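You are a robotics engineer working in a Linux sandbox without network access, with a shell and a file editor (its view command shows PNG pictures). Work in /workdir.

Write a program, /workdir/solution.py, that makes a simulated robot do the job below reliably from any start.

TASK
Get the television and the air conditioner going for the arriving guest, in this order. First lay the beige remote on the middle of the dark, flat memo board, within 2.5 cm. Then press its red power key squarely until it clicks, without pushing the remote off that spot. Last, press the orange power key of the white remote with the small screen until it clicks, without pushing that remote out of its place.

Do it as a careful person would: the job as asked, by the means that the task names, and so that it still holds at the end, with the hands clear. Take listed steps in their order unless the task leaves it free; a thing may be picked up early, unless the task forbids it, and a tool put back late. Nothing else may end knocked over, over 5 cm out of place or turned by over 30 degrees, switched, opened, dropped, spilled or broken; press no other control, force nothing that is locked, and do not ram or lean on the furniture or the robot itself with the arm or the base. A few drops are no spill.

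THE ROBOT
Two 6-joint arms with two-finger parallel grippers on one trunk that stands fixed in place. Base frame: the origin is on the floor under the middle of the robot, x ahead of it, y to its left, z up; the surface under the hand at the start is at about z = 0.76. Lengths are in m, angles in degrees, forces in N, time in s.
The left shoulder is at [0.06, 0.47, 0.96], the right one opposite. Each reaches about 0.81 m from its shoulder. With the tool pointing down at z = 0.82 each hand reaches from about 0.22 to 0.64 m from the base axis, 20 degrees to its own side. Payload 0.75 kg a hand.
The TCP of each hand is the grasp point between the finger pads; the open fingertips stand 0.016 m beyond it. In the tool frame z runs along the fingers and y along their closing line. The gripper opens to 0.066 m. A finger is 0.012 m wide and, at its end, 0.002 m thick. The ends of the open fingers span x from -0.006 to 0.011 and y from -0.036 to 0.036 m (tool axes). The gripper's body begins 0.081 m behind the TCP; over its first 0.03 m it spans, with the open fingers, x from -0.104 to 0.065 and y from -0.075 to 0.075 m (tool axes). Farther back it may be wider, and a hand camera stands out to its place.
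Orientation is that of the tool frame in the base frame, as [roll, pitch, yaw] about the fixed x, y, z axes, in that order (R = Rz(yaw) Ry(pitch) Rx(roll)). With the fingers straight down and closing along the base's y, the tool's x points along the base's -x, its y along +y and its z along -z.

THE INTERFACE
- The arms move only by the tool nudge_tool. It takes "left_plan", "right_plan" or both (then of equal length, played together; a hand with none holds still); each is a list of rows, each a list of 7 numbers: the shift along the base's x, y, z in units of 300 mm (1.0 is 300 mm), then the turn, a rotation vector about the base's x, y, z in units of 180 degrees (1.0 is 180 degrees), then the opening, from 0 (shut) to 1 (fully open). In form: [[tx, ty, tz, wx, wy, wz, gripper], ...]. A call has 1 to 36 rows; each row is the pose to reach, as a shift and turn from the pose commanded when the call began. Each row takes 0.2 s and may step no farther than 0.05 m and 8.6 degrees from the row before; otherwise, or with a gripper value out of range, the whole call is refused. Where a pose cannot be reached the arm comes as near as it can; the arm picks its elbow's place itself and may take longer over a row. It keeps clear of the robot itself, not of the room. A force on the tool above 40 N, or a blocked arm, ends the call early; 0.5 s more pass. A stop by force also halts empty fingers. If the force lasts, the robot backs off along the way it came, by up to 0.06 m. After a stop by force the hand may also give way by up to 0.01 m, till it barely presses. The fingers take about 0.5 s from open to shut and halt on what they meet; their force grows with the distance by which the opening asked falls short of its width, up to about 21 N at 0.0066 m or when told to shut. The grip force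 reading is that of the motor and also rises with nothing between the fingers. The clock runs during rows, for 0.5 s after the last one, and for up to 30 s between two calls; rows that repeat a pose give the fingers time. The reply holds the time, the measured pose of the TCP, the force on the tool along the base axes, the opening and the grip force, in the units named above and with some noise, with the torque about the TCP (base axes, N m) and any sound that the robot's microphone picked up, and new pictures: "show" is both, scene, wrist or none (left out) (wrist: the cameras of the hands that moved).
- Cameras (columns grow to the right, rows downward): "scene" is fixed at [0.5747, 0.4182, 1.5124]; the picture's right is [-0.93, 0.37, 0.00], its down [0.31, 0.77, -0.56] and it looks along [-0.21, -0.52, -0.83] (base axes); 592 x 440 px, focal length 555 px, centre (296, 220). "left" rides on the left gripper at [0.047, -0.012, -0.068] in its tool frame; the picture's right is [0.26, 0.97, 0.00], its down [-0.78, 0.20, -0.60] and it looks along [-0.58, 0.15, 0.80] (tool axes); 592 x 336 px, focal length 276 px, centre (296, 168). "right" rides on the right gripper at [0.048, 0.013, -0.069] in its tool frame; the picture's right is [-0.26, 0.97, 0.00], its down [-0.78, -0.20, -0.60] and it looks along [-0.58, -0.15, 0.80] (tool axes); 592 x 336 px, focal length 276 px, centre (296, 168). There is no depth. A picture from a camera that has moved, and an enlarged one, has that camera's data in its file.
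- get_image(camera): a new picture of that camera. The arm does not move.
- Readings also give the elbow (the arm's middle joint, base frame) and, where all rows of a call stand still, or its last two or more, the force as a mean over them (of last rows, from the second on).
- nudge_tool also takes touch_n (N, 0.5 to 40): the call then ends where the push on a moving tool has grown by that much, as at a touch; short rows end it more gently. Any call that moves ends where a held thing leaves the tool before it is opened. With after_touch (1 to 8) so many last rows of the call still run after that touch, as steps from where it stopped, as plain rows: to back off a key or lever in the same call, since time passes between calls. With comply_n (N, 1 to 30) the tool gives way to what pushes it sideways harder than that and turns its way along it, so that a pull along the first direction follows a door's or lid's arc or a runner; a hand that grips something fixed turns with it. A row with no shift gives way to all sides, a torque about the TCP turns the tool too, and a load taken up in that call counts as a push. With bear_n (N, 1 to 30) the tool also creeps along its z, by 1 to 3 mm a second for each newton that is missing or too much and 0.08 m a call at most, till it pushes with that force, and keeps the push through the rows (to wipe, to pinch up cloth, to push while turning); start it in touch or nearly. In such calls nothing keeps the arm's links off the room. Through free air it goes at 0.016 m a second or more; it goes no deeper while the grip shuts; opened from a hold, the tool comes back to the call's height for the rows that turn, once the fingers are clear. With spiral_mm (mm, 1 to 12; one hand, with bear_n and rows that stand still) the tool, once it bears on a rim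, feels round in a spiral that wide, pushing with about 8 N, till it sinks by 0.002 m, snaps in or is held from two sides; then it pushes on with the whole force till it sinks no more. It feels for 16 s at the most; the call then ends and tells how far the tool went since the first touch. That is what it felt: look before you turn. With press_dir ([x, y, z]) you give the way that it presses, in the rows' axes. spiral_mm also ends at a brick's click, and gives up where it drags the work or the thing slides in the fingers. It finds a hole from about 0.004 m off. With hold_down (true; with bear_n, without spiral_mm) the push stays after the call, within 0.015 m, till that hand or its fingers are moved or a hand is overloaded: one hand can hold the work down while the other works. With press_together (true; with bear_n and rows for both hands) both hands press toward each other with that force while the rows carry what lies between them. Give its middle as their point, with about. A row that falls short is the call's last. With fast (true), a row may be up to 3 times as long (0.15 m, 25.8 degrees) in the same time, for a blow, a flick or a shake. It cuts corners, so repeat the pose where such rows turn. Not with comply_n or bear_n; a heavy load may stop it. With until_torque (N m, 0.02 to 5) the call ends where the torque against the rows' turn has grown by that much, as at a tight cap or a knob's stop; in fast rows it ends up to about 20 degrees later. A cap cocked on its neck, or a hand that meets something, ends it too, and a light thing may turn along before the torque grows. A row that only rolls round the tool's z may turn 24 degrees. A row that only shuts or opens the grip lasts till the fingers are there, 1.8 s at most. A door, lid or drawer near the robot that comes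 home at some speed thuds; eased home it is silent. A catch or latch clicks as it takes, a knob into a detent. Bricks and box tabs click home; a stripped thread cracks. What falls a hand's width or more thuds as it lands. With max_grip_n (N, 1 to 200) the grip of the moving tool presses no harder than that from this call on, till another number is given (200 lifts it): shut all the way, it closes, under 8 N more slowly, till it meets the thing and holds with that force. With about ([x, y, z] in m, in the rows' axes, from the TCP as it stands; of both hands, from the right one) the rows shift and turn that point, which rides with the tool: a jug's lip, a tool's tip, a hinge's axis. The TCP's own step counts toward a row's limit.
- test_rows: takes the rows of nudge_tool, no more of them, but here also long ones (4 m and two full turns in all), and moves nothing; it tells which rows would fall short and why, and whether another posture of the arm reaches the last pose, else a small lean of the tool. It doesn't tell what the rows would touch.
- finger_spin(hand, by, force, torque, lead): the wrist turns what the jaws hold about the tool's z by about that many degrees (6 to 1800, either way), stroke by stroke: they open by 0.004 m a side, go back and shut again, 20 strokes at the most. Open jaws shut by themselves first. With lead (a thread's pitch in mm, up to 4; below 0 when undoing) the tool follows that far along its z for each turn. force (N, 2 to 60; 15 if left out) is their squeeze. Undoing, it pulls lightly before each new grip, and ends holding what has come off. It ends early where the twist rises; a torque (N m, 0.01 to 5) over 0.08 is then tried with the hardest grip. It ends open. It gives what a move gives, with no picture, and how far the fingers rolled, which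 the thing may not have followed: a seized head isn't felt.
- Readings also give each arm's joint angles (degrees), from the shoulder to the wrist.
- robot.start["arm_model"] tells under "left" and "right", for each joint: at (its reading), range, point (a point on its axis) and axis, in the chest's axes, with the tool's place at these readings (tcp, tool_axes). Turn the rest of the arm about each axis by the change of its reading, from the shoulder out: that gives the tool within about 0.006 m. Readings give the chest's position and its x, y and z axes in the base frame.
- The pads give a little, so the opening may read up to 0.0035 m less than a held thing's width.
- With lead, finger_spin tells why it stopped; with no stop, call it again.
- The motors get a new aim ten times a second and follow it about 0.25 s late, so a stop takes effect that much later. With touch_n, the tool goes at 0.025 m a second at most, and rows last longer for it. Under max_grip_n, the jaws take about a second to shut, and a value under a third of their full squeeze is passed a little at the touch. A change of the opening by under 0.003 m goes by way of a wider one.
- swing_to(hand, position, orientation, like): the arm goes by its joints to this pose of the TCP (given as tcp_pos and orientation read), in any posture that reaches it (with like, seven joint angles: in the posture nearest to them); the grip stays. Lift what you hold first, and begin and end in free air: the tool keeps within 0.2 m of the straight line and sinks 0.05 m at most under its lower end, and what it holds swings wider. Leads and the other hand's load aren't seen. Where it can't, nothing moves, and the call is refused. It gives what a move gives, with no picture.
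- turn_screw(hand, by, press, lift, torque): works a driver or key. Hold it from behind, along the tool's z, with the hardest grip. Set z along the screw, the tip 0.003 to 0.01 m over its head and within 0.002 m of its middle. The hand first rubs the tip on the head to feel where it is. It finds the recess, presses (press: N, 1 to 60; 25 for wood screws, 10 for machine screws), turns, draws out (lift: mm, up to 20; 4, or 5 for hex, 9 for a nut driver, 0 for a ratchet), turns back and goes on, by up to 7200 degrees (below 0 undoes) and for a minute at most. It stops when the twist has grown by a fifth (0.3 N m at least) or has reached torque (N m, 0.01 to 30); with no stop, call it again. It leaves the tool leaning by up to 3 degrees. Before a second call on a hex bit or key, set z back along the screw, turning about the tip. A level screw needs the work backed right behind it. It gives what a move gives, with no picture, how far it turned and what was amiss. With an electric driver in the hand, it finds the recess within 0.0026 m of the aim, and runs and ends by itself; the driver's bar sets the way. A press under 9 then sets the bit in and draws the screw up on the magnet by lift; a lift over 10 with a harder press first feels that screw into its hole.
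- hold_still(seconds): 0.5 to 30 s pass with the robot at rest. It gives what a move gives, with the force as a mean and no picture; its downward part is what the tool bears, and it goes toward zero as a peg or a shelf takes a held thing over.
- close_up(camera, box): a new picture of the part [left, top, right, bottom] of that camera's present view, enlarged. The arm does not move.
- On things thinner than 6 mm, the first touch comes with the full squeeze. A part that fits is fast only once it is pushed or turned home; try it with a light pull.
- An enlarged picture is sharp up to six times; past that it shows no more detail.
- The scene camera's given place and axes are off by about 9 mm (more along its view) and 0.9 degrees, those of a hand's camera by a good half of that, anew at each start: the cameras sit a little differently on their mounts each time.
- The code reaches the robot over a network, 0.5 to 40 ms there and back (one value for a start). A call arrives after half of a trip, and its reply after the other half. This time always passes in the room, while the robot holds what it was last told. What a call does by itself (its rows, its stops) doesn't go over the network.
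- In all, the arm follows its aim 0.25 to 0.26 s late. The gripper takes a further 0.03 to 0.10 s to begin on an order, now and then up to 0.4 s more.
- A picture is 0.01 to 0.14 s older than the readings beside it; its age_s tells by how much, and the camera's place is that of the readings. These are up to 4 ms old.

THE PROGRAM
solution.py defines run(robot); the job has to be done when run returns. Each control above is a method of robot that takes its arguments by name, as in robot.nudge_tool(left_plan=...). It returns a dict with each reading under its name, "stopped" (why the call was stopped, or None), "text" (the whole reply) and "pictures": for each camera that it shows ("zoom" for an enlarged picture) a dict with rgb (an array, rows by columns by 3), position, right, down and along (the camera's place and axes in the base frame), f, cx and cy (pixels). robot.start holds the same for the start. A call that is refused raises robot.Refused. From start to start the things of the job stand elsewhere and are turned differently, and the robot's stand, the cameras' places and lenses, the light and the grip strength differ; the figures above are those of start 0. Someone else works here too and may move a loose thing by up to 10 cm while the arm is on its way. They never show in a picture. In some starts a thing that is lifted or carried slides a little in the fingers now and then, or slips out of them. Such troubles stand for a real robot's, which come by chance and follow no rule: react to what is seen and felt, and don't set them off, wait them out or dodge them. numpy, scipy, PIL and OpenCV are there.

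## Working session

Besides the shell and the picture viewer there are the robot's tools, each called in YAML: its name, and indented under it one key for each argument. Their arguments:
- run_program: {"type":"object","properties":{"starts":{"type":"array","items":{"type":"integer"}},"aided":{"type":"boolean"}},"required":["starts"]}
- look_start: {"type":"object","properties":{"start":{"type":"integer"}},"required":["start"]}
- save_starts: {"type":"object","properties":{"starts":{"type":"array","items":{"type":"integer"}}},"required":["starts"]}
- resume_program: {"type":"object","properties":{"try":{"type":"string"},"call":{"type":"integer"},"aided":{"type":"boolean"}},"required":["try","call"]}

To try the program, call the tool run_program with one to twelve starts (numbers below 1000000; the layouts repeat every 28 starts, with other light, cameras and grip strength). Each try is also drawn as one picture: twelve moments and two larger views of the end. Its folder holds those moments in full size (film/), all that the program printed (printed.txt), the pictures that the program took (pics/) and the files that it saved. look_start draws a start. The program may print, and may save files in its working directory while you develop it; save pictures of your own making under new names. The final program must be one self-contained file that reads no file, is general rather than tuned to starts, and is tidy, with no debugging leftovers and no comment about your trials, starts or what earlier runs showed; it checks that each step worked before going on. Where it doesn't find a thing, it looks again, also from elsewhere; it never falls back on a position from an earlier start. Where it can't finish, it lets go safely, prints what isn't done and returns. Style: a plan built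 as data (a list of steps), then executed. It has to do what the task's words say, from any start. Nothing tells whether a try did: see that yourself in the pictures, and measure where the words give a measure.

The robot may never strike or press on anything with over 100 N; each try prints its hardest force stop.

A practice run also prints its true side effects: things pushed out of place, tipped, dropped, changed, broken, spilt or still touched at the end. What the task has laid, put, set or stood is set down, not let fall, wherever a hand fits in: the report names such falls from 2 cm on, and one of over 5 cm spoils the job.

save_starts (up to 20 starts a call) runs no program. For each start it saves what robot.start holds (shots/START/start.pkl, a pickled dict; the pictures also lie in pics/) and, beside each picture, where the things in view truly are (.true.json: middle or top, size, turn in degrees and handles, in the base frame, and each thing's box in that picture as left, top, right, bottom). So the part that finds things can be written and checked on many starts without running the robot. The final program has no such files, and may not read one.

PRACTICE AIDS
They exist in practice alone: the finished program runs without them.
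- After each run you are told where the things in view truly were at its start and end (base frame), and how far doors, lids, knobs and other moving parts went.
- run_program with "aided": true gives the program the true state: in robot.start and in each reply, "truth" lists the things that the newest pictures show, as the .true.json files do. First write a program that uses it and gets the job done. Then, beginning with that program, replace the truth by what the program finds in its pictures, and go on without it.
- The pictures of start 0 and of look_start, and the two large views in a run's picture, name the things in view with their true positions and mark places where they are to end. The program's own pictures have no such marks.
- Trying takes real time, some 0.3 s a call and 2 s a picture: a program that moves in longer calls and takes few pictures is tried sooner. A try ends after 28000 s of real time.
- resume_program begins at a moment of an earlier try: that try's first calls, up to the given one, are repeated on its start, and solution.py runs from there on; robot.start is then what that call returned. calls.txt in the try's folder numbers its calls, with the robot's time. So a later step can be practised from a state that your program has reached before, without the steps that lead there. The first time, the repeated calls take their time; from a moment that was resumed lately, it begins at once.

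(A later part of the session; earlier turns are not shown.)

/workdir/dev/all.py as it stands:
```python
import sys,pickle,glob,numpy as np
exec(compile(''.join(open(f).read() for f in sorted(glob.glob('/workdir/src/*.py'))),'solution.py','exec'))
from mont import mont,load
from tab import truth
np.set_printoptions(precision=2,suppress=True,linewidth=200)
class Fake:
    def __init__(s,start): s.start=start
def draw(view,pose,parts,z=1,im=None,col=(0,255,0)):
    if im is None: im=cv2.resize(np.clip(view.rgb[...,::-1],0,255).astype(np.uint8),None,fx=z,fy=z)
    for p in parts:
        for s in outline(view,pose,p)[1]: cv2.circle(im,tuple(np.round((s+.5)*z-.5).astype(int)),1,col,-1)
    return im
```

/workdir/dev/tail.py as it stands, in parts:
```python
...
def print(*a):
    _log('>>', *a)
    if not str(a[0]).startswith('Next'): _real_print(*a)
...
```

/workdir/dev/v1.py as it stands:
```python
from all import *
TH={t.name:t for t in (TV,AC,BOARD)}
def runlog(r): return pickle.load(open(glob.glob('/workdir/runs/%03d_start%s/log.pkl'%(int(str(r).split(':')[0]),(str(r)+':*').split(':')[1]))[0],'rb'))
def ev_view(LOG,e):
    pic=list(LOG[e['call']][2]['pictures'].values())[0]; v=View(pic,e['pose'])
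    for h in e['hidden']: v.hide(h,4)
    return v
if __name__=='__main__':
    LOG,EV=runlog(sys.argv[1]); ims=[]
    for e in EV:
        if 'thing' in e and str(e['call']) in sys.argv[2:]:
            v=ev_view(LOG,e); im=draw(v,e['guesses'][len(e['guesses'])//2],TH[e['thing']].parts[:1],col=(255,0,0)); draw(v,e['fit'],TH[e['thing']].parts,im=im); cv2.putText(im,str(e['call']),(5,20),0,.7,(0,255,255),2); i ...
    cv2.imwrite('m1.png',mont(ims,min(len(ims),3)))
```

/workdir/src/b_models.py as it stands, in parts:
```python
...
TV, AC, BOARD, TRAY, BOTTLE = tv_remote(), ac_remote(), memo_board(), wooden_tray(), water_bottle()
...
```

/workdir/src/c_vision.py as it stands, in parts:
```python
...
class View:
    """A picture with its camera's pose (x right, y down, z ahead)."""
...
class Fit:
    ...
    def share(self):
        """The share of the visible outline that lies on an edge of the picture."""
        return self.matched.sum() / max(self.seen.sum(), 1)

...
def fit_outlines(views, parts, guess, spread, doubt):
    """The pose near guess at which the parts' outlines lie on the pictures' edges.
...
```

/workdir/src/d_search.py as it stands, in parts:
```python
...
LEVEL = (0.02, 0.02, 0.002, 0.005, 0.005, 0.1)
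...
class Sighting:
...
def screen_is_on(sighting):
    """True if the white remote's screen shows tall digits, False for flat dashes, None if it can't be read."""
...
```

```bash
cd /workdir && ls && wc -l src/*.py && cat src/a_base.py src/e_arm.py
```

```text
dev
pics
runs
shots
solution.py
src
src_ctx2
src_ctx3
start0
  127 src/a_base.py
  107 src/b_models.py
  150 src/c_vision.py
  212 src/d_search.py
  227 src/e_arm.py
  315 src/f_plan.py
  320 src/g_job.py
 1458 total
"""Lay the beige remote on the memo board, press its power key, then press the white remote's.

The scene camera finds the things and the obstacles. The hand cameras, calibrated on their own
fingertips, guide every grasp, set-down and key press. Lengths are in m, angles in rad.
"""
from contextlib import suppress
from copy import copy
from dataclasses import dataclass, field
from functools import partial
from itertools import product

import cv2
import numpy as np
from scipy.spatial.transform import Rotation

DEG = np.pi / 180
UP = np.array([0.0, 0.0, 1.0])

DESK_Z = 0.76
DESK_MIDDLE = np.array([0.52, 0.0, DESK_Z])
WALL_HEIGHT, WALL_THICKNESS = 0.123, 0.02  # the upstand between the robot and the desk
MAP_CELL = 0.004

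OPEN = 0.066
STRADDLE = 0.046  # the narrowest opening that still passes over the beige remote
TRAVEL_Z = 1.02  # clears everything on the desk
STANDOFF = 0.085  # height over its goal from which a hand comes down
CARRY_HEIGHT = 0.026
AMPLE = 0.03  # more clearance than this is no gain
REGRASP_COST = 12
MAX_ATTEMPTS = 24


class Setback(Exception):
    """A step did not work out; it may be tried again after a fresh look."""


class GiveUp(Exception):
    """The job cannot be finished safely."""


# ---------------------------------------------------------------- poses (4 x 4 matrices)

def make_pose(position=(0, 0, 0), turn=(0, 0, 0)):
    """Pose(s) from position(s) and rotation vector(s)."""
    position, turn = np.broadcast_arrays(np.asarray(position, float), np.asarray(turn, float))
    pose = np.zeros(position.shape[:-1] + (4, 4))
    matrices = Rotation.from_rotvec(turn.reshape(-1, 3).copy()).as_matrix()
    pose[..., :3, :3] = matrices.reshape(position.shape + (3,))
    pose[..., :3, 3] = position
    pose[..., 3, 3] = 1
    return pose


def turn_about(axis, angle):
    i, j = {"x": (1, 2), "y": (2, 0), "z": (0, 1)}[axis]
    pose = np.tile(np.eye(4), np.shape(angle) + (1, 1))
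    pose[..., i, i] = pose[..., j, j] = np.cos(angle)
    pose[..., j, i] = np.sin(angle)
    pose[..., i, j] = -pose[..., j, i]
    return pose


def flat_pose(x, y, z, yaw):
    return shifted(turn_about("z", yaw), np.stack(np.broadcast_arrays(x, y, z), -1))


def transform(pose, points):
    return np.asarray(points) @ np.swapaxes(pose[..., :3, :3], -1, -2) + pose[..., None, :3, 3]


def point_of(pose, point):
    return pose[..., :3, :3] @ np.asarray(point, float) + pose[..., :3, 3]


def adjusted(pose, change):
    """The pose shifted by change[:3] and turned about its own origin by change[3:], in base axes."""
    return shifted(turned(pose, Rotation.from_rotvec(change[3:]).as_matrix()), change[:3])


def difference(pose, other):
    """The change with which adjusted() takes other to pose."""
    turn = Rotation.from_matrix(pose[:3, :3] @ other[:3, :3].T).as_rotvec()
    return np.r_[pose[:3, 3] - other[:3, 3], turn]


def line(start, goal, step=0.015):
    """Poses at even steps along the straight way from start to goal."""
    change = difference(goal, start)
    count = int(max(np.linalg.norm(change[:3]), 0.15 * np.linalg.norm(change[3:])) / step) + 1
    return np.array([adjusted(start, change * (k + 1) / count) for k in range(count)])


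def shifted(pose, shift):
    change = np.zeros(np.shape(shift)[:-1] + (4, 4))
    change[..., :3, 3] = shift
    return pose + change


def turned(pose, rotation):
    """The pose(s) turned about their own origins by a rotation matrix in base axes."""
    result = pose.copy()
    result[..., :3, :3] = rotation @ pose[..., :3, :3]
    return result


def yaw_of(pose):
    return np.arctan2(pose[..., 1, 0], pose[..., 0, 0])


def levelled(pose, z):
    return flat_pose(pose[0, 3], pose[1, 3], z, yaw_of(pose))


def wrapped(angle):
    return (angle + np.pi) % (2 * np.pi) - np.pi


def gap_between(pose, other):
    """Level distance between the origins."""
    return np.linalg.norm(pose[..., :2, 3] - other[..., :2, 3], axis=-1)


def grid(*axes):
    """All combinations of these values, as one flat array for each axis."""
    return [axis.ravel() for axis in np.meshgrid(*axes)]



# ---------------------------------------------------------------- the arms

class Arm:
    """One arm with its camera. Its poses are those of the tool, in the room as the scene camera sees it.

    Joints: swing of the waist, tilt of the upper arm, bend of the elbow, roll of the forearm,
    pitch of the wrist, spin of the hand.
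    """
    LOW = np.array([-170, -80, 24, -95, 10, -174]) * DEG
    HIGH = np.array([170, 90, 170, 95, 126, 174]) * DEG
    PLAY = np.array([0.13, 1.3, 0.35, 0.17, 0.12, 0.17]) * DEG  # friction holds a joint this far off its aim
    USUAL_SAG = np.array([0, -0.95, 0, 0, 0.25, 0]) * DEG  # a joint's aim minus its angle, apart from the play
    PARKED = np.array([0, -32, 109, 0, 103, 0]) * DEG
    STRETCHED = 40 * DEG  # with less bend in the elbow, friction alone may read as a force that stops the arm
    TILT = np.eye(6)[1]

    def __init__(self, robot, side):
        self.robot, self.side = robot, side
        model = robot.start["arm_model"][side]
        corners = np.array([model["point"][1], model["point"][3], model["point"][5], model["tcp"]])
        self.shoulder = corners[0] + robot.start["chest position"]
        self.links = np.linalg.norm(np.diff(corners, axis=0), axis=1)
        self.shift, self.bias = np.zeros(3), np.eye(3)  # from the tool as read to the tool as seen
        self.clicks = 0
        self.take_in(robot.start)
        self.opening = OPEN
        self.aim, self.sag, self.way = self.joints + self.USUAL_SAG, self.USUAL_SAG, np.zeros(6)
        self.given_mount = np.linalg.inv(self.reading) @ camera_pose(robot.start["pictures"][side])
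        self.mount = self.given_mount

    # Readings and kinematics

    def take_in(self, reply):
        turn = Rotation.from_euler("xyz", reply[self.side + "_orientation"], degrees=True).as_rotvec()
        self.reading = make_pose(reply[self.side + "_tcp_pos"], turn)
        self.width = reply[self.side + "_gripper_width"]
        self.clicks += "click" in str(reply.get("heard"))

    @property
    def pose(self):
        return shifted(turned(self.reading, self.bias), self.shift)

    @property
    def joints(self):
        return self.joints_for(self.pose)

    def joints_for(self, poses):
        upper, fore, hand = self.links
        poses = turned(poses, self.bias.T)
        x, y, z = np.moveaxis(point_of(poses, (0, 0, -hand)) - self.shift - self.shoulder, -1, 0)
        bend = np.arccos(np.clip((x * x + y * y + z * z - upper ** 2 - fore ** 2) / (2 * upper * fore), -1, 1))
        tilt = np.arctan2(np.hypot(x, y), z) - np.arctan2(fore * np.sin(bend), upper + fore * np.cos(bend))
        swing = np.arctan2(y, x)
        wrist = turn_about("y", -tilt - bend) @ turn_about("z", -swing) @ poses
        return np.stack([swing, tilt, bend, np.arctan2(wrist[..., 1, 2], wrist[..., 0, 2]),
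                         np.arccos(np.clip(wrist[..., 2, 2], -1, 1)),
                         np.arctan2(wrist[..., 2, 1], -wrist[..., 2, 0])], -1)

    def frames_at(self, joints):
        """The frame at the far end of each joint's link."""
        frames = [make_pose(self.shoulder + self.shift)]
        for axis, angle, link in zip("zyyzyz", np.moveaxis(joints, -1, 0), (0, *self.links[:2], 0, 0, self.links[2])):
            frames.append(frames[-1] @ turn_about(axis, angle) @ make_pose(link * UP))
        return frames[1:]

    def pose_at(self, joints):
        return turned(self.frames_at(joints)[-1], self.bias)

    def leeway(self, poses):
        """How far the joints stay from the nearest end of their usable ranges."""
        joints = self.joints_for(poses)
        return np.minimum(joints - self.LOW, self.HIGH - joints).min(-1)

    def reach(self, poses):
        return np.linalg.norm(poses[..., :2, 3] - (self.shoulder + self.shift)[:2], axis=-1)

    def holds(self, width):
        return self.opening == 0 and abs(self.width - width) < 0.007

    # The camera

    def photograph(self):
        reply = self.robot.get_image(camera=self.side)
        self.clicks += "click" in str(reply.get("heard"))
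        return reply["pictures"][self.side]

    def view(self):
        view = View(self.photograph(), self.pose @ self.mount)
        for side in (1, -1):
            view.hide(transform(self.pose, finger(self.width, side, WHOLE_FINGER)), 4)
        return view

    def calibrate(self):
        """Find where the camera sits from where it shows the open fingertips."""
        pictures = self.robot.start["pictures"][self.side], self.photograph()
        views = [View(picture, self.given_mount) for picture in pictures]
        fit = max((fit_outlines(views, fingertips(self.width), make_pose((x, y, 0)), [0.008] * 3 + [0.01] * 3, 0.005)
                   for x, y in product(np.linspace(-0.012, 0.012, 5), repeat=2)), key=lambda fit: fit.matched.sum())
        if fit.share() < 0.6:
            raise Setback(f"the {self.side} camera doesn't show its fingers clearly")
        self.mount = np.linalg.inv(fit.pose) @ self.given_mount

    def anchor(self, seen, known):
        """Correct the readings so that a thing seen at one pose stands at its known pose."""
        tool = known @ np.linalg.inv(seen) @ self.pose
        self.bias = tool[:3, :3] @ self.reading[:3, :3].T
        self.shift = tool[:3, 3] - self.reading[:3, 3]

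    # Moving

    def send(self, aims, pace=0.02, retries=2):
        """Lead the motors' aim through these joint angles, pace metres to a row at most."""
        rows = [self.aim]
        for aim in aims:
            step = difference(self.pose_at(aim), self.pose_at(rows[-1]))
            count = max(np.linalg.norm(step[:3]) / pace, np.linalg.norm(step[3:]) / min(6 * pace, 7 * DEG),
                        np.abs(aim - rows[-1]).max() / (7 * DEG))
            rows += list(np.linspace(rows[-1], aim, int(count) + 2)[1:])
        rows = rows[1:] + [rows[-1]] * 2
        for first in range(0, len(rows), 24):
            batch = rows[first:first + 24]
            start, *poses = self.frames_at(np.array([self.aim, *batch]))[-1]
            plan = [[*(difference(pose, start) / np.repeat([0.3, np.pi], 3)).tolist(), self.opening / OPEN]
                    for pose in poses]
            reply = self.robot.nudge_tool(**{self.side + "_plan": plan}, show="none")
            self.take_in(reply)
            self.aim = batch[-1]
            if reply["stopped"]:
                self.aim = self.joints
                if retries and self.joints[2] < self.STRETCHED:
                    reached = np.linalg.norm(rows - self.joints - self.sag, axis=1).argmin()
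                    return self.send(rows[reached:], pace, retries - 1)
                self.way = np.zeros(6)
                raise Setback(f"the {self.side} arm was stopped: {reply['stopped']}")

    def follow(self, path, pace=0.02):
        """Move through these joint angles, leading each joint by its play and its sag."""
        aims, last = [], self.joints
        for joints in path:
            way = np.where(np.abs(joints - last) > 0.03 * DEG, np.sign(joints - last), self.way)
            if np.any(way[1:3] != self.way[1:3]):
                aims.append(last + self.sag + way * self.PLAY)
            aims.append(joints + self.sag + way * self.PLAY)
            self.way, last = way, joints
        self.send(aims, pace)
        self.learn_sag()

    def learn_sag(self):
        self.sag = self.aim - self.joints - self.way * self.PLAY

    def glide(self, goal, pace=0.02):
        """Move the tool to goal along a straight line."""
        self.follow(self.joints_for(line(self.pose, goal)), pace)

    def travel(self, joints):
        """Rise above everything on the desk, cross over and come down at these joint angles."""
        path = np.linspace(self.joints, joints, 9)
        for _ in range(3):
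            poses = self.pose_at(path)
            path = path - np.outer(np.maximum(TRAVEL_Z - poses[:, 2, 3], 0) / self.reach(poses), self.TILT)
        self.follow(path, 0.04)
        if path[-1, 1] < joints[1]:
            self.follow([joints], 0.025)

    def park(self):
        if np.abs(self.joints - self.PARKED).max() > 6 * DEG:
            self.travel(self.PARKED)

    def slopes(self, point):
        """How a point of the tool moves with each joint."""
        return (point_of(self.pose_at(self.joints + 1e-4 * np.eye(6)), point) - point_of(self.pose, point)) / 1e-4

    def steer(self, point, shift):
        """Shift a point of the tool a little, without the elbow and without turning the shoulder back.

        The play of these two would spoil the step.
        """
        slopes = self.slopes(point) * np.array([1, 1, 0, 1, 1, 0])[:, None]
        step = slopes @ np.linalg.solve(slopes.T @ slopes + 0.001 * np.eye(3), shift)
        step[1] = max(step[1], 0)
        self.follow([self.joints + step], 0.008)

    def landing_error(self, point, goal):
        """By how much a point of the tool would miss goal if the shoulder alone brought it down."""
        down = self.slopes(point)[1]
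        offset = goal - point_of(self.pose, point)
        return offset - down * offset[2] / down[2]

    def line_up(self, point, goal, height):
        """Come down to about this height, to a spot from which the shoulder alone takes a point to goal."""
        for _ in range(6):
            error, down = self.landing_error(point, goal), self.slopes(point)[1]
            spare = point_of(self.pose, point)[2] - goal[2] - height
            if spare < (0.002 if np.linalg.norm(error) < 0.0012 else -0.003):
                break
            self.steer(point, 0.9 * error - down / down[2] * np.clip(0.6 * spare, 0, 0.007))

    def bear_down(self, depth):
        """Lower the aim by the shoulder alone; the soft joints turn what the tool can't follow into a light push."""
        before = self.pose[2, 3]
        self.send([self.aim + self.TILT * depth / self.reach(self.pose)])
        return before - self.pose[2, 3]

    def sink(self, depth):
        """Go down by the shoulder alone, until that is done or something bears the tool."""
        floor, lag = self.pose[2, 3] - depth, 0
        while self.pose[2, 3] > floor + 0.0015 and lag < 0.008:
            step = np.clip(0.6 * (self.pose[2, 3] - floor), 0.002, 0.004)
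            lag += step - self.bear_down(step)

    def rise(self, height):
        """Go up by the shoulder alone, so that nothing drags or dips on the way."""
        self.way[1] = -1
        aim = self.joints + self.sag - self.PLAY - height / self.reach(self.pose)
        self.send([np.where(self.TILT, aim, self.aim)])
        self.learn_sag()

    def relax(self):
        self.way = np.zeros(6)
        self.send([self.joints + self.sag])

    def set_jaws(self, opening):
        if opening != self.opening:
            self.opening = opening
            self.send([self.aim] * 4)
```

```bash
cd /workdir && cat src/g_job.py
```

```text
# ---------------------------------------------------------------- the job

class Job:
    def __init__(self, robot):
        self.robot = robot
        self.arms = [Arm(robot, side) for side in ("right", "left")]
        self.room = Room()
        self.scene_pose = None
        self.in_scene = []
        self.landmark = None  # the thing by which the hands were aligned, and where it lay
        self.target = None  # the tool pose that the present attempt heads for
        self.clicked = set()
        self.screen_is_on = None

    # Looking

    def survey(self):
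        """Take the hands out of the way and find where everything is now."""
        self.clear_hands()
        view = View(self.robot.get_image(camera="scene")["pictures"]["scene"], self.scene_pose)
        if self.scene_pose is None:
            self.scene_pose = view.pose = self.true_to_height(view)
        room, seen = Room(failures=self.room.failures), {}
        tray = find_tray(view)
        if tray is not None:
            room.add_tray(tray)
            view.hide(transform(tray, TRAY.parts[0].points))
        for thing in (TV, AC, BOARD):
            seen[thing] = self.locate(view, thing)
            view.hide(transform(seen[thing].pose, thing.parts[0].points))
        for thing in (BOARD, AC, TV):
            on_board = thing is not BOARD and lies_over(seen[thing].pose, room.places[BOARD], BOARD)
            room.add_thing(thing, put_on_level(seen[thing], thing, DESK_Z + on_board * BOARD.size[2]))
        for bottle in find_bottles(view):
            room.add_bottle(bottle)
            view.hide(transform(bottle, np.vstack([part.points for part in BOTTLE.parts])))
        wall = find_wall(view)
        if wall is None:
            raise Setback("the desk's back wall isn't in view")
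        room.add_wall(wall, find_wall_fittings(view, wall))
        room.add_clutter(wall, find_clutter(view, wall))
        self.in_scene = [thing for thing in (BOARD, AC, TV) if seen[thing].view.pose is view.pose]
        self.screen_is_on = screen_is_on(seen[AC])
        self.room = room

    def true_to_height(self, view):
        """The scene camera's pose, raised or lowered until a thing of known size lies on the desk."""
        for thing in (BOARD, TV, AC):
            seen = find_thing(self.robot, "scene", view, thing)
            if seen:
                return shifted(view.pose, (DESK_Z - seen.pose[2, 3]) * UP)
        return view.pose

    def locate(self, view, thing):
        """A sighting of the thing. What the scene camera misses, the hands look for."""
        seen = find_thing(self.robot, "scene", view, thing)
        for arm in self.arms:
            for aside in (0, 0.2, -0.2):
                if not seen:
                    arm.travel(lookout(arm, DESK_MIDDLE + (0, aside, 0)))
                    seen = find_thing(self.robot, arm.side, arm.view(), thing)
            arm.park()
        if not seen:
            raise Setback(f"the {thing.name} is nowhere to be seen")
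        return seen

    def is_aligned(self):
        return self.landmark is not None and gap_between(self.room.places[self.landmark[0]], self.landmark[1]) < 0.008

    def align(self):
        """Let each hand look at a thing that the scene camera sees too, so that all three agree."""
        thing = (self.in_scene + [BOARD])[0]
        known = self.room.places[thing]
        for arm in self.arms:
            arm.set_jaws(OPEN)
            arm.travel(lookout(arm, known[:3, 3]))
            arm.calibrate()
            seen = find_thing(self.robot, arm.side, arm.view(), thing)
            if seen and thing is BOARD and seen.pose[:3, 0] @ known[:3, 0] < 0:
                seen.pose = seen.pose @ turn_about("z", np.pi)
            if not seen or not agree(seen.pose, known, 0.08, 0.04):
                raise Setback(f"the {arm.side} hand doesn't find the {thing.name}")
            arm.anchor(seen.pose, known)
            arm.park()
        self.landmark = thing, known

    def look_at(self, arm, thing, doubt=0.0, view=None):
        """Correct the arm's readings by where its camera sees the thing; False if that isn't in its place."""
        known = self.room.places[thing]
        guesses = [shifted(known, (x, y, 0)) for x, y in product({-doubt, 0, doubt}, repeat=2)]
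        seen = best_fit(view or arm.view(), thing, guesses)
        if seen is None or not agree(seen, known, 0.012 + doubt, 0.013):
            return False
        arm.anchor(seen, known)
        return True

    def require_sight(self, arm, thing, doubt=0.0):
        if not self.look_at(arm, thing, doubt):
            self.landmark = None
            raise Setback(f"the {thing.name} isn't where it was")

    # Moving about

    def approach(self, arm, thing, goal, opening):
        """Bring the tool to just above goal, with an eye on the thing."""
        self.target = goal
        arm.set_jaws(opening)
        arm.travel(arm.joints_for(above(goal, STANDOFF)))
        doubt = 0.0 if self.look_at(arm, thing, 0.012) else 0.012
        for height in (0.05, 0.028):
            arm.glide(above(goal, height))
            self.require_sight(arm, thing, doubt)
            doubt = 0.0

    def take_aim(self, arm, thing, point, goal, height):
        """Hover at this height, sure by a last look that the shoulder alone brings a point of the tool to goal."""
        for spare in (0.006, 0.002, 0, 0):
            arm.line_up(point, goal, height + spare)
            self.require_sight(arm, thing)
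            if np.linalg.norm(arm.landing_error(point, goal)) < 0.0015:
                return
        if np.linalg.norm(arm.landing_error(point, goal)) > 0.0025:
            raise Setback(f"the {arm.side} hand doesn't settle over the {thing.name}")

    def reach_beside(self, arm, tool, opening):
        """Bring the open fingers down at the sides of the beige remote."""
        spot = point_of(tool, FINGER_END)
        self.approach(arm, TV, tool, opening)
        self.take_aim(arm, TV, FINGER_END, spot + 0.005 * UP, 0.013)
        arm.sink(point_of(arm.pose, FINGER_END)[2] - spot[2])
        if point_of(arm.pose, FINGER_END)[2] > spot[2] + 0.005:
            raise Setback("the fingers don't get down beside the beige remote")

    def clear_hands(self):
        for arm in self.arms:
            if arm.pose[2, 3] < DESK_Z + STANDOFF:
                low = arm.pose
                arm.rise(0.025)
                arm.glide(above(low, STANDOFF))
            arm.park()

    # The beige remote's way to the board

    def is_laid(self):
        gap = gap_between(self.room.places[TV], self.room.places[BOARD])
        if TV in self.clicked:
            return gap < 0.02
        return gap < 0.013 and np.isfinite(self.best_press(TV)[0])

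    def move_remote(self):
        """Carry the beige remote to the board, or do what has to come first to that end."""
        for room in (self.room, self.room.without("clutter")):
            carry = choose_carry(self.arms, room)
            if carry:
                return self.carry_remote(carry, room)
        cost, arm, tool, stroke = choose_push(self.arms, room)
        if not np.isfinite(cost):
            raise GiveUp("neither hand can get at the beige remote")
        self.push_remote(arm, tool, stroke)

    def push_remote(self, arm, tool, stroke):
        self.reach_beside(arm, tool, OPEN)
        for share in (0.2, 0.4, 0.6, 0.8, 1, 0.85):
            goal = point_of(tool, FINGER_END) + share * stroke
            arm.steer(FINGER_END, goal - point_of(arm.pose, FINGER_END))

    def carry_remote(self, carry, room):
        arm, start, goal = carry.arm, room.places[TV], carry.goal
        self.reach_beside(arm, start @ carry.grasp, widest_opening(room, start, start @ carry.grasp))
        way = carry.way @ carry.grasp
        if arm.leeway(way).min() < 2 * DEG:
            raise Setback("seen from close by, this grasp leaves the arm too little reach")
        try:
            arm.set_jaws(0)
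            held = self.check_hold(arm, np.linalg.inv(arm.pose) @ start)[0]
            arm.rise(0.015)
            arm.glide(way[0], 0.01)
            held = self.check_hold(arm, held)[0]
            arm.follow(arm.joints_for(way), 0.012)
            held, view = self.check_hold(arm, held)
            if carry.is_last and not self.board_is_below(arm, view):
                arm.follow(arm.joints_for(way[::-1]), 0.012)
                goal = start
            self.set_down(arm, held, goal, goal @ carry.grasp)
        except Setback:
            self.put_down_here(arm)
            raise
        finally:
            arm.set_jaws(widest_opening(room, goal, arm.pose))

    def check_hold(self, arm, held):
        """Where the beige remote sits in the hand now, and the view past it."""
        if not arm.holds(TV.size[1]):
            raise Setback("the beige remote isn't between the fingers")
        view = arm.view()
        guesses = [arm.pose @ held @ make_pose((slide, 0, 0)) for slide in (0, -0.01, 0.01)]
        seen = best_fit(view, TV, guesses)
        if seen is None:
            raise Setback("the beige remote doesn't sit in the hand as it should")
        view.hide(transform(seen, TV.parts[0].points), 5)
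        return np.linalg.inv(arm.pose) @ seen, view

    def board_is_below(self, arm, view):
        """False if the board's outline should be in this view but isn't."""
        in_view = len(outline(view, self.room.places[BOARD], BOARD.parts[0])[0]) >= 25
        return self.look_at(arm, BOARD, 0.01, view) or not in_view

    def set_down(self, arm, held, place, planned):
        """Lower the held remote until it rests at this place."""
        level = above(place @ np.linalg.inv(held), 0.011)
        if arm.leeway(level) < 0 or np.linalg.norm(difference(level, planned)[3:]) > 12 * DEG:
            level = shifted(planned, place[:3, 3] + 0.011 * UP - point_of(planned, held[:3, 3]))
        arm.glide(level, 0.008)
        arm.line_up(held[:3, 3], place[:3, 3], 0.008)
        self.put_down_here(arm)

    def put_down_here(self, arm):
        """Sink until what the hand holds takes its weight, and stop pushing."""
        if arm.holds(TV.size[1]):
            arm.follow([arm.joints + 0.1 * DEG * arm.TILT])
            arm.sink(0.1)
            arm.relax()
        else:
            arm.rise(0.015)

    # The keys

    def best_press(self, thing):
        return choose_presses(self.arms, self.room, thing, self.room.places[thing][None], range(-20, 21, 10))[0]

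    def is_switched_on(self, thing):
        """A power key toggles. The white remote's screen tells the state; otherwise the click does."""
        if thing is AC and self.screen_is_on is not None:
            return self.screen_is_on
        return thing in self.clicked

    def press_key(self, thing):
        """Set a corner of the shut fingertips on the power key and push, ever harder, until it clicks."""
        cost, arm, tool = self.best_press(thing)
        if not np.isfinite(cost):
            raise GiveUp(f"neither hand can reach the power key of the {thing.name}")
        corner, key = pressing_corner(tool), point_of(self.room.places[thing], thing.key)
        self.approach(arm, thing, tool, 0)
        clicks = arm.clicks
        try:
            self.take_aim(arm, thing, corner, key, 0.01)
            for _ in range(20):
                if arm.clicks > clicks:
                    break
                if np.linalg.norm(arm.landing_error(corner, key)) > 0.0035:
                    raise Setback(f"the fingertip is off the power key of the {thing.name}")
                arm.bear_down(0.0025)
        finally:
            arm.rise(0.025)
            if arm.clicks > clicks:
                self.clicked.add(thing)
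        if arm.clicks == clicks:
            raise Setback(f"the power key of the {thing.name} didn't click")


def agree(seen, known, level_limit, height_limit):
    change = difference(seen, known)
    return (np.hypot(*change[:2]) < level_limit and abs(change[2]) < height_limit
            and np.linalg.norm(change[3:]) < 14 * DEG)


def lies_over(pose, place, thing):
    return np.all(np.abs(point_of(np.linalg.inv(place), pose[:3, 3])[:2]) < np.divide(thing.size[:2], 2))


def lookout(arm, point):
    """Joint angles at which the hand's camera looks at this point from above everything."""
    base = arm.shoulder + arm.shift
    x, y, _ = point - base
    out = make_pose((np.clip(np.hypot(x, y) - 0.15, 0.25, 0.51), 0, 0)) @ turn_about("y", np.pi)
    return arm.joints_for(flat_pose(base[0], base[1], TRAVEL_Z, np.arctan2(y, x)) @ out)


@dataclass
class Step:
    aim: str
    is_done: callable
    attempt: callable


PLAN = [
    Step("align the hands with the scene camera", Job.is_aligned, Job.align),
    Step("lay the beige remote on the middle of the memo board", Job.is_laid, Job.move_remote),
    Step("press the red power key of the beige remote",
         partial(Job.is_switched_on, thing=TV), partial(Job.press_key, thing=TV)),
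    Step("press the orange power key of the white remote",
         partial(Job.is_switched_on, thing=AC), partial(Job.press_key, thing=AC)),
]


def run(robot):
    """After every attempt, look afresh and go on with the first step that isn't done."""
    job, left = Job(robot), PLAN
    for _ in range(MAX_ATTEMPTS):
        try:
            job.survey()
            left = [step for step in PLAN if not step.is_done(job)]
            if not left:
                print("Done: the beige remote lies on the memo board and both power keys have clicked.")
                return
            print("Next:", left[0].aim)
            job.target = None
            left[0].attempt(job)
        except (Setback, robot.Refused) as trouble:
            print("Setback:", trouble)
            if job.target is not None:
                job.room.failures.append(job.target)
        except GiveUp as reason:
            print("Giving up:", reason)
            break
    with suppress(Setback, robot.Refused):
        job.clear_hands()
    print("Not done:", "; ".join(step.aim for step in left))
```

```bash
cd /workdir && cat dev/tail_press.py dev/tail.py dev/mk.sh dev/x1.py; python3 dev/x1.py 15:28
```

```text
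def _run(robot):
    job = Job(robot); job.survey(); job.align(); job.survey()
    thing = AC
    cost, arm, tool = job.best_press(thing)
    corner, key = pressing_corner(tool), point_of(job.room.places[thing], thing.key)
    job.approach(arm, thing, tool, 0)
    scene = View(robot.start['pictures']['scene'], job.scene_pose)
    out = {}
    for i in range(_N):
        for strat in _STRATS:
            try:
                job.take_aim(arm, thing, corner, key, 0.01)
            except Setback as e:
                _log('EXP aim failed'); arm.glide(above(tool, 0.028)); continue
            n0 = len(robot.LOG); c0 = arm.clicks; h = point_of(arm.pose, corner)[2] - key[2]
            if strat[0] == 'step':
                for _ in range(20):
                    if arm.clicks > c0: break
                    arm.bear_down(0.0025)
            else:
                arm.send([arm.aim + arm.TILT * (h + strat[2]) / arm.reach(arm.pose)], strat[1])
            err = arm.landing_error(corner, key); depth = point_of(arm.pose, corner)[2] - key[2]
            n1 = len(robot.LOG)
            arm.rise(0.025)
            arm.glide(above(tool, 0.028))
            heard = [sum(str(r.get('heard')).count('click') for n, k, r in part) for part in (robot.LOG[n0:n1], robot.LOG[n1:])]
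            closer = enlarge(robot, 'scene', scene, transform(job.room.places[AC], AC.parts[0].points))
            _EV.append(dict(call=len(robot.LOG) - 1, exp=strat, heard=heard, pose=closer.pose, place=job.room.places[AC]))
            _log('EXP', strat, heard, 'h %.1f' % (h * 1e3), 'err', err[:2] * 1e3, 'depth %.1f' % (depth * 1e3))
            job.require_sight(arm, thing)
    job.survey()
_N = 8
_STRATS = [('ramp', 0.002, 0.014), ('ramp', 0.005, 0.014), ('ramp', 0.012, 0.014), ('step',)]


# ==== development harness ====
import pickle as _pk, time as _tm, traceback as _tb
_MM = np.array([1e3] * 3 + [57.3] * 3)
np.set_printoptions(precision=1, suppress=True, linewidth=200)
_L = []
MAX_ATTEMPTS = 12
_real_print = print
def _log(*a): _L.append('[%d %.0f] ' % (len(_R.LOG) - 1, _R.clock) + ' '.join(str(x) for x in a))
def print(*a):
    _log('>>', *a)
    if not str(a[0]).startswith('Next'): _real_print(*a)
class _Rec:
    def __init__(s, robot):
        s._r = robot; s.start = robot.start; s.Refused = robot.Refused; s.LOG = [('start', {}, dict(robot.start))]; s.clock = 0
        s.truth = {t['name']: t for t in robot.start.get('truth', [])}
    def __getattr__(s, n):
        def f(**k):
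            r = getattr(s._r, n)(**k); s.LOG.append((n, k, dict(r))); s.truth.update({t['name']: t for t in r.get('truth', [])})
            s.clock = r.get('clock', s.clock)
            if r.get('heard') or r.get('stopped'): _log('   HEARD/STOP', r.get('heard'), r.get('stopped'))
            return r
        return f
_EV = []
def _wrap(owner, name, after):
    old = owner[name] if isinstance(owner, dict) else getattr(owner, name)
    def new(*a, **k):
        t = _tm.process_time(); r = old(*a, **k); after(r, _tm.process_time() - t, *a, **k); return r
    if isinstance(owner, dict): owner[name] = new
    else: setattr(owner, name, new)
def _F(a): return np.array(next(r for n, k, r in _R.LOG[::-1] if a.side + '_wrist_force' in r)[a.side + '_wrist_force'])
_wrap(Arm, 'anchor', lambda r, t, a, s, k: _log('  anchor', a.side, difference(s, k) * _MM, 'shift', a.shift * 1e3, 'bias', Rotation.from_matrix(a.bias).as_rotvec() * 57.3))
_wrap(Arm, 'glide', lambda r, t, a, g, *x: _log('  glide err', difference(a.pose, g) * _MM, 'F', _F(a)))
_wrap(Arm, 'travel', lambda r, t, a, q: _log('  travel', a.side, 'err', difference(a.pose, a.pose_at(q)) * _MM, 'F', _F(a)))
_wrap(Arm, 'line_up', lambda r, t, a, p, g, h: _log('  lineup', a.landing_error(p, g) * 1e3, 'h %.1f of %.0f' % ((point_of(a.pose, p) - g)[2] * 1e3, h * 1e3)))
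_wrap(Arm, 'steer', lambda r, t, a, p, g: _log('    steer', g * 1e3, point_of(a.pose, p) * 1e3))
_wrap(Arm, 'bear_down', lambda r, t, a, d: _log('  bear %.1f' % (r * 1e3), a.pose[:3, 3] * 1e3, 'F', _F(a)))
_wrap(Arm, 'rise', lambda r, t, a, d: _log('  rise', a.pose[:3, 3] * 1e3))
_wrap(Arm, 'set_jaws', lambda r, t, a, o: _log('  jaws', a.side, o, a.width))
_wrap(Job, 'check_hold', lambda r, t, j, a, h: _log('  hold', difference(r[0], h) * _MM, a.width))
_wrap(Job, 'look_at', lambda r, t, j, a, th, *x: r or _log('  NOT SEEN', th.name))
_bf = best_fit
def best_fit(view, thing, guesses, doubt=0.008, least=20):
    global fit_outlines
    fo = fit_outlines; got = []
    def spy(*a): got.append(fo(*a)); return got[-1]
    fit_outlines = spy
    try: r = _bf(view, thing, guesses, doubt, least)
    finally: fit_outlines = fo
    f = next((f for f in got if f.pose is r), None) or max(got, key=lambda f: f.matched.sum())
    _log('    fit', thing.name, 'OK' if r is not None else 'NO', '%.2f/%d' % (f.share(), f.seen.sum()))
    _EV.append(dict(call=len(_R.LOG) - 1, thing=thing.name, pose=view.pose, hidden=list(view.hidden), guesses=guesses, doubt=doubt, fit=f.pose, ok=r is not None))
    return r
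def _survey(r, t, j):
    o = ''
    for th, n, d in ((TV, 'TV remote', -90), (BOARD, 'memo board', 90), (AC, 'air conditioner remote', 90)):
        p = j.room.places[th]; o += ' %s %s %.0f' % (th.name[:5], p[:3, 3] * 1e3, yaw_of(p) / DEG)
        if n in _R.truth: o += ' (err %s)' % ((p[:2, 3] - _R.truth[n]['centre'][:2]) * 1e3)
    _log('SURVEY %.0fs' % t, o, 'gap %.1f' % (1e3 * gap_between(j.room.places[TV], j.room.places[BOARD])), [b.name[0] for b in j.room.blocks].count('b') - 1)
    _EV.append(dict(call=len(_R.LOG) - 1, room=[dict(vars(b)) for b in j.room.blocks], scene=j.scene_pose))
_wrap(Job, 'survey', _survey)
def _carry(c, t, *a):
    if c is None: return _log('CARRY none')
    g = c.grasp
    _log('CARRY %.0fs %s cost %.0f along %.0f lean %.0f roll %.0f -> %s yaw %.0f lift %.0f last %s' % (t, c.arm.side, c.cost, point_of(g, FINGER_END)[0] * 1e3, np.degrees(np.arccos(-g[2, 2])), np.degrees(np.arcsin(g[2, 1])), c.goal[:2, 3] * 1e3, yaw_of(c.goal) / DEG, (c.way[0, 2, 3] - .76) * 1e3, c.is_last))
_wrap(globals(), 'choose_carry', _carry)
_wrap(globals(), 'choose_push', lambda r, t, *a: _log('PUSH', r[0], r[1] and r[1].side, r[3] is not None and r[3] * 1e3))
_wrap(Job, 'approach', lambda r, t, j, a, th, g, o: _log(' approached', a.side, th.name, 'slant %.0f' % np.degrees(np.arccos(-g[2, 2])), 'joints', a.joints / DEG))
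_run = run
def run(robot):
    global _R
    _R = _Rec(robot)
    try: _run(_R)
    except Exception: _log(_tb.format_exc()); raise
    finally:
        open('log.txt', 'w').write('\n'.join(_L) + '\n'); _pk.dump((_R.LOG, _EV), open('log.pkl', 'wb'))
#!/bin/sh
cd /workdir
if [ "$1" = final ]; then cat src/*.py > solution.py; else cat src/*.py dev/tail.py > solution.py; fi
python3 -c "import solution" && wc -l solution.py; rm -rf __pycache__
from v1 import *
import collections
for r in sys.argv[1:]:
    LOG,EV=runlog(r); state=False; tab=collections.defaultdict(list); ims=[]
    for e in EV:
        if 'exp' in e:
            v=View(LOG[e['call']][2]['pictures']['zoom'],e['pose'])
            f=fit_outlines([v],AC.parts[2:4],e['place'],LEVEL,0.005)
            s=screen_is_on(Sighting(v,f.pose)) if f.share()>.6 else None
            tab[e['exp']].append('%d%d%s'%(*e['heard'],'?' if s is None or state is None else 'T' if s!=state else '-')); state=s
            if not ims: cv2.imwrite('m1.png',draw(v,f.pose,AC.parts[2:4])); ims=[1]
    for k,v in tab.items(): print(r,k,' '.join(v))
15:28 ('ramp', 0.002, 0.014) 10T 20T 20- 10T 10T 20- 20- 10T
15:28 ('ramp', 0.005, 0.014) 10T 20- 10T 10T 10T 10T 20- 10T
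15:28 ('ramp', 0.012, 0.014) 10T 10T 10T 10- 10T 10T 10T 10T
15:28 ('step',) 10- 10T 10T 10- 10T 20- 10T 10T
```

```bash
cd /workdir/dev && cat v1.py && cat > x2.py <<'E'
from v1 import *
LOG,EV=runlog(sys.argv[1]); ims=[]
for e in EV:
    if 'exp' in e:
        v=View(LOG[e['call']][2]['pictures']['zoom'],e['pose'])
        im=cv2.cvtColor(LOG[e['call']][2]['pictures']['zoom']['rgb'],cv2.COLOR_RGB2BGR)
        f=fit_outlines([v],AC.parts[2:4],e['place'],LEVEL,0.005)
        s=screen_is_on(Sighting(v,f.pose)) if f.share()>.6 else None
        im=cv2.resize(im,(200,int(200*im.shape[0]/im.shape[1])))
        cv2.putText(im,'%d %s%s %s %s'%(e['call'],e['exp'][0][0],e['exp'][1] if len(e['exp'])>1 else '',''.join(map(str,e['heard'])),s),(2,12),0,0.4,(0,0,255),1)
        ims.append(im)
h=min(i.shape[0] for i in ims); ims=[i[:h] for i in ims]
while len(ims)%8: ims.append(ims[0]*0)
cv2.imwrite('m1.png',np.vstack([np.hstack(ims[i:i+8]) for i in range(0,len(ims),8)]))
E
python3 x2.py 15:28
```

```text
from all import *
TH={t.name:t for t in (TV,AC,BOARD)}
def runlog(r): return pickle.load(open(glob.glob('/workdir/runs/%03d_start%s/log.pkl'%(int(str(r).split(':')[0]),(str(r)+':*').split(':')[1]))[0],'rb'))
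def ev_view(LOG,e):
    pic=list(LOG[e['call']][2]['pictures'].values())[0]; v=View(pic,e['pose'])
    for h in e['hidden']: v.hide(h,4)
    return v
if __name__=='__main__':
    LOG,EV=runlog(sys.argv[1]); ims=[]
    for e in EV:
        if 'thing' in e and str(e['call']) in sys.argv[2:]:
            v=ev_view(LOG,e); im=draw(v,e['guesses'][len(e['guesses'])//2],TH[e['thing']].parts[:1],col=(255,0,0)); draw(v,e['fit'],TH[e['thing']].parts,im=im); cv2.putText(im,str(e['call']),(5,20),0,.7,(0,255,255),2); ims.append(im)
    cv2.imwrite('m1.png',mont(ims,min(len(ims),3)))
```

View /workdir/dev/m1.png

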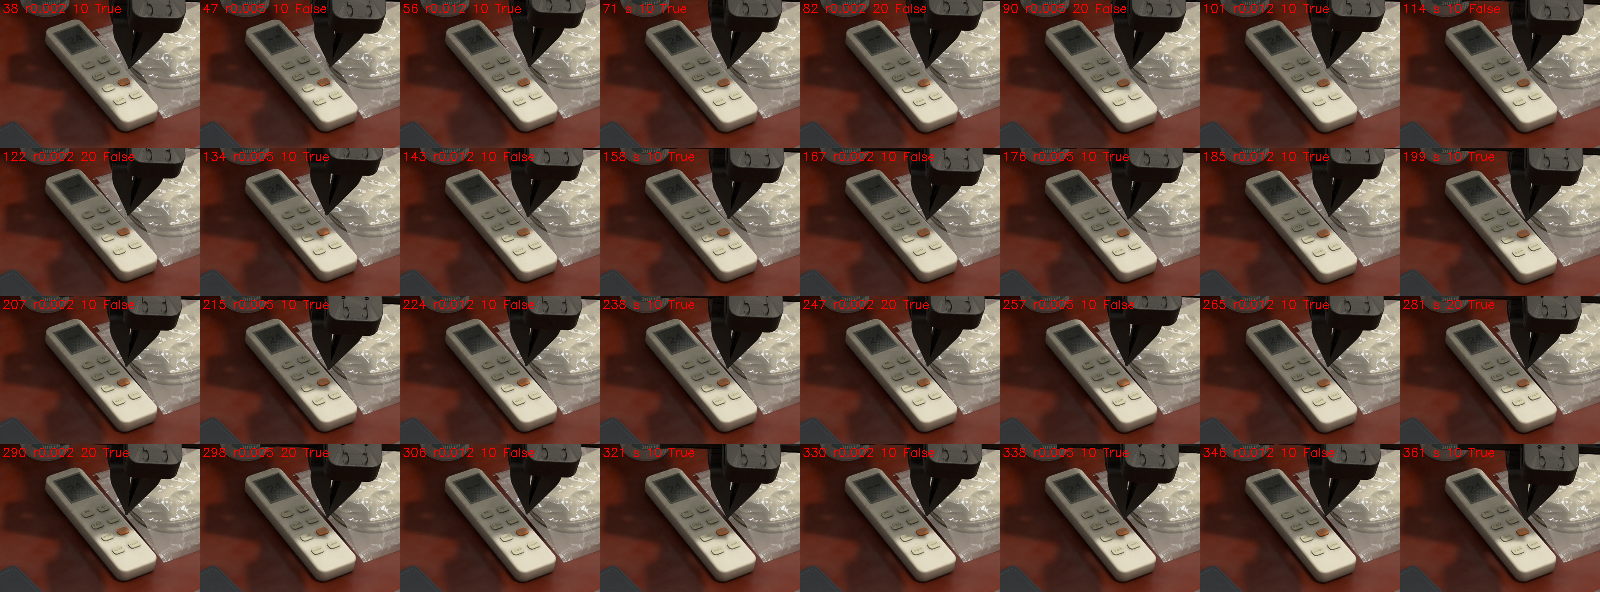

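```bash
cd /workdir/dev && cat > x3.py <<'E'
from v1 import *
LOG,EV=runlog(sys.argv[1])
for i,(n,k,r) in enumerate(LOG):
    if r.get('heard'): print(i,r.get('clock'),r['heard'], r.get('left_wrist_force'), r.get('right_wrist_force'))
print(LOG[35][2]['text'])
E
python3 x3.py 15:28; grep -n -A3 -B3 -i "travel\|went\|key" ../runs/015_start28/printed.txt | head -40; ls ../runs/015_start28
```

```text
35 82.8 click [-16.9, 9.3, 15.1] [2.4, 1.0, 0.2]
44 92.2 click [-9.3, 7.3, 12.9] [1.6, 0.4, 0.5]
53 101.0 click [-16.1, 8.6, 11.5] [0.6, 0.2, 0.1]
68 116.7 click [-1.0, 0.1, 7.2] [1.1, 0.2, 0.3]
79 130.2 click, click [-16.9, 8.6, 13.8] [1.0, 0.9, -0.1]
87 138.9 click, click [-8.9, 6.5, 12.4] [0.2, -0.8, 0.1]
98 149.9 click [-15.5, 8.7, 13.5] [-0.2, 0.1, 0.9]
111 163.4 click [-17.8, 10.6, 3.2] [0.6, 0.2, 0.2]
119 173.6 click, click [-15.1, 8.7, 14.9] [0.1, -0.1, -0.3]
131 187.1 click [-0.6, -0.4, 12.5] [0.4, 0.4, -0.9]
140 196.2 click [-16.7, 9.3, 14.7] [0.3, 0.2, 0.5]
155 211.9 click [-8.9, 3.9, 4.7] [0.1, -0.4, 0.5]
164 223.0 click [-16.9, 7.5, 10.8] [-0.2, -0.1, 0.0]
173 232.5 click [-3.4, 1.9, 14.9] [-0.3, 0.2, -0.7]
182 241.2 click [-13.9, 6.8, 14.7] [-0.5, 0.2, 0.3]
196 255.8 click [-2.4, 1.8, 6.5] [0.1, -0.1, 0.7]
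204 265.7 click [-15.4, 7.3, 13.4] [0.4, 0.2, 0.8]
212 274.5 click [-1.3, 1.5, 13.5] [0.5, -0.7, -0.4]
221 283.2 click [-15.2, 7.0, 12.8] [0.0, 0.5, 0.3]
235 297.8 click [-9.8, 4.9, 3.9] [-0.2, -0.6, -0.2]
244 308.9 click, click [-7.5, 5.2, 13.5] [-0.8, -0.1, 1.0]
254 319.9 click [-16.4, 8.3, 11.9] [0.1, -0.4, 0.2]
262 327.9 click [-12.6, 7.1, 13.7] [-0.4, 1.1, 0.1]
278 344.7 click, click [-16.5, 9.2, 5.9] [0.5, -0.7, -1.5]
287 355.6 click, click [-15.9, 9.7, 11.6] [-1.1, 0.1, 0.4]
295 364.3 click, click [-16.3, 10.5, 13.1] [0.3, 1.1, 0.8]
303 371.9 click [-14.6, 8.5, 13.6] [0.0, 0.3, 0.0]
318 387.6 click [-14.5, 8.4, 5.2] [-0.6, 0.6, -0.9]
327 398.6 click [-1.3, -1.3, 13.9] [-0.3, 0.1, 0.2]
335 407.4 click [-8.6, 4.5, 13.9] [-0.2, 0.6, 0.0]
343 414.9 click [-15.3, 7.5, 9.2] [0.6, -0.5, -0.4]
358 430.6 click [-11.8, 6.2, 4.9] [0.2, 0.1, -0.2]
clock: 82.8
left_tcp_pos: [0.5178, 0.2137, 0.795]
left_orientation: [-177.7, 8.4, 151.4]
left_wrist_force: [-16.9, 9.3, 15.1]
left_mean force: [-16.34, 9.16, 14.81]
left_wrist_torque: [-0.11, -0.26, 0.0]
left_gripper_width: 0.0
left_gripper_force: 25.7
left_joint angles: [28.4, 40.5, 0.0, 81.1, 3.0, 50.2, -2.2]
left_elbow: [0.2707, 0.3559, 1.1524]
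right_tcp_pos: [0.1814, -0.4684, 1.0848]
right_orientation: [179.5, 2.0, 179.9]
right_wrist_force: [2.4, 1.0, 0.2]
right_mean force: [2.09, 0.37, 0.1]
right_wrist_torque: [0.02, -0.02, -0.03]
right_gripper_width: 0.0661
right_gripper_force: 0.0
right_joint angles: [0.0, -46.4, 0.0, 122.1, 0.5, 102.4, 0.2]
right_elbow: [-0.1166, -0.4704, 1.2095]
left joints allow a turn about the tool's z of: [170.0, -170.0]
chest position: [-0.0002, -0.0001, 0.96]
chest axes: [[1.0, 0.0, 0.0003], [0.0, 1.0, 0.0001], [-0.0003, -0.0001, 1.0]]
heard: click
calls.txt
film
film.png
log.pkl
log.txt
pics
printed.txt
solution.py
```

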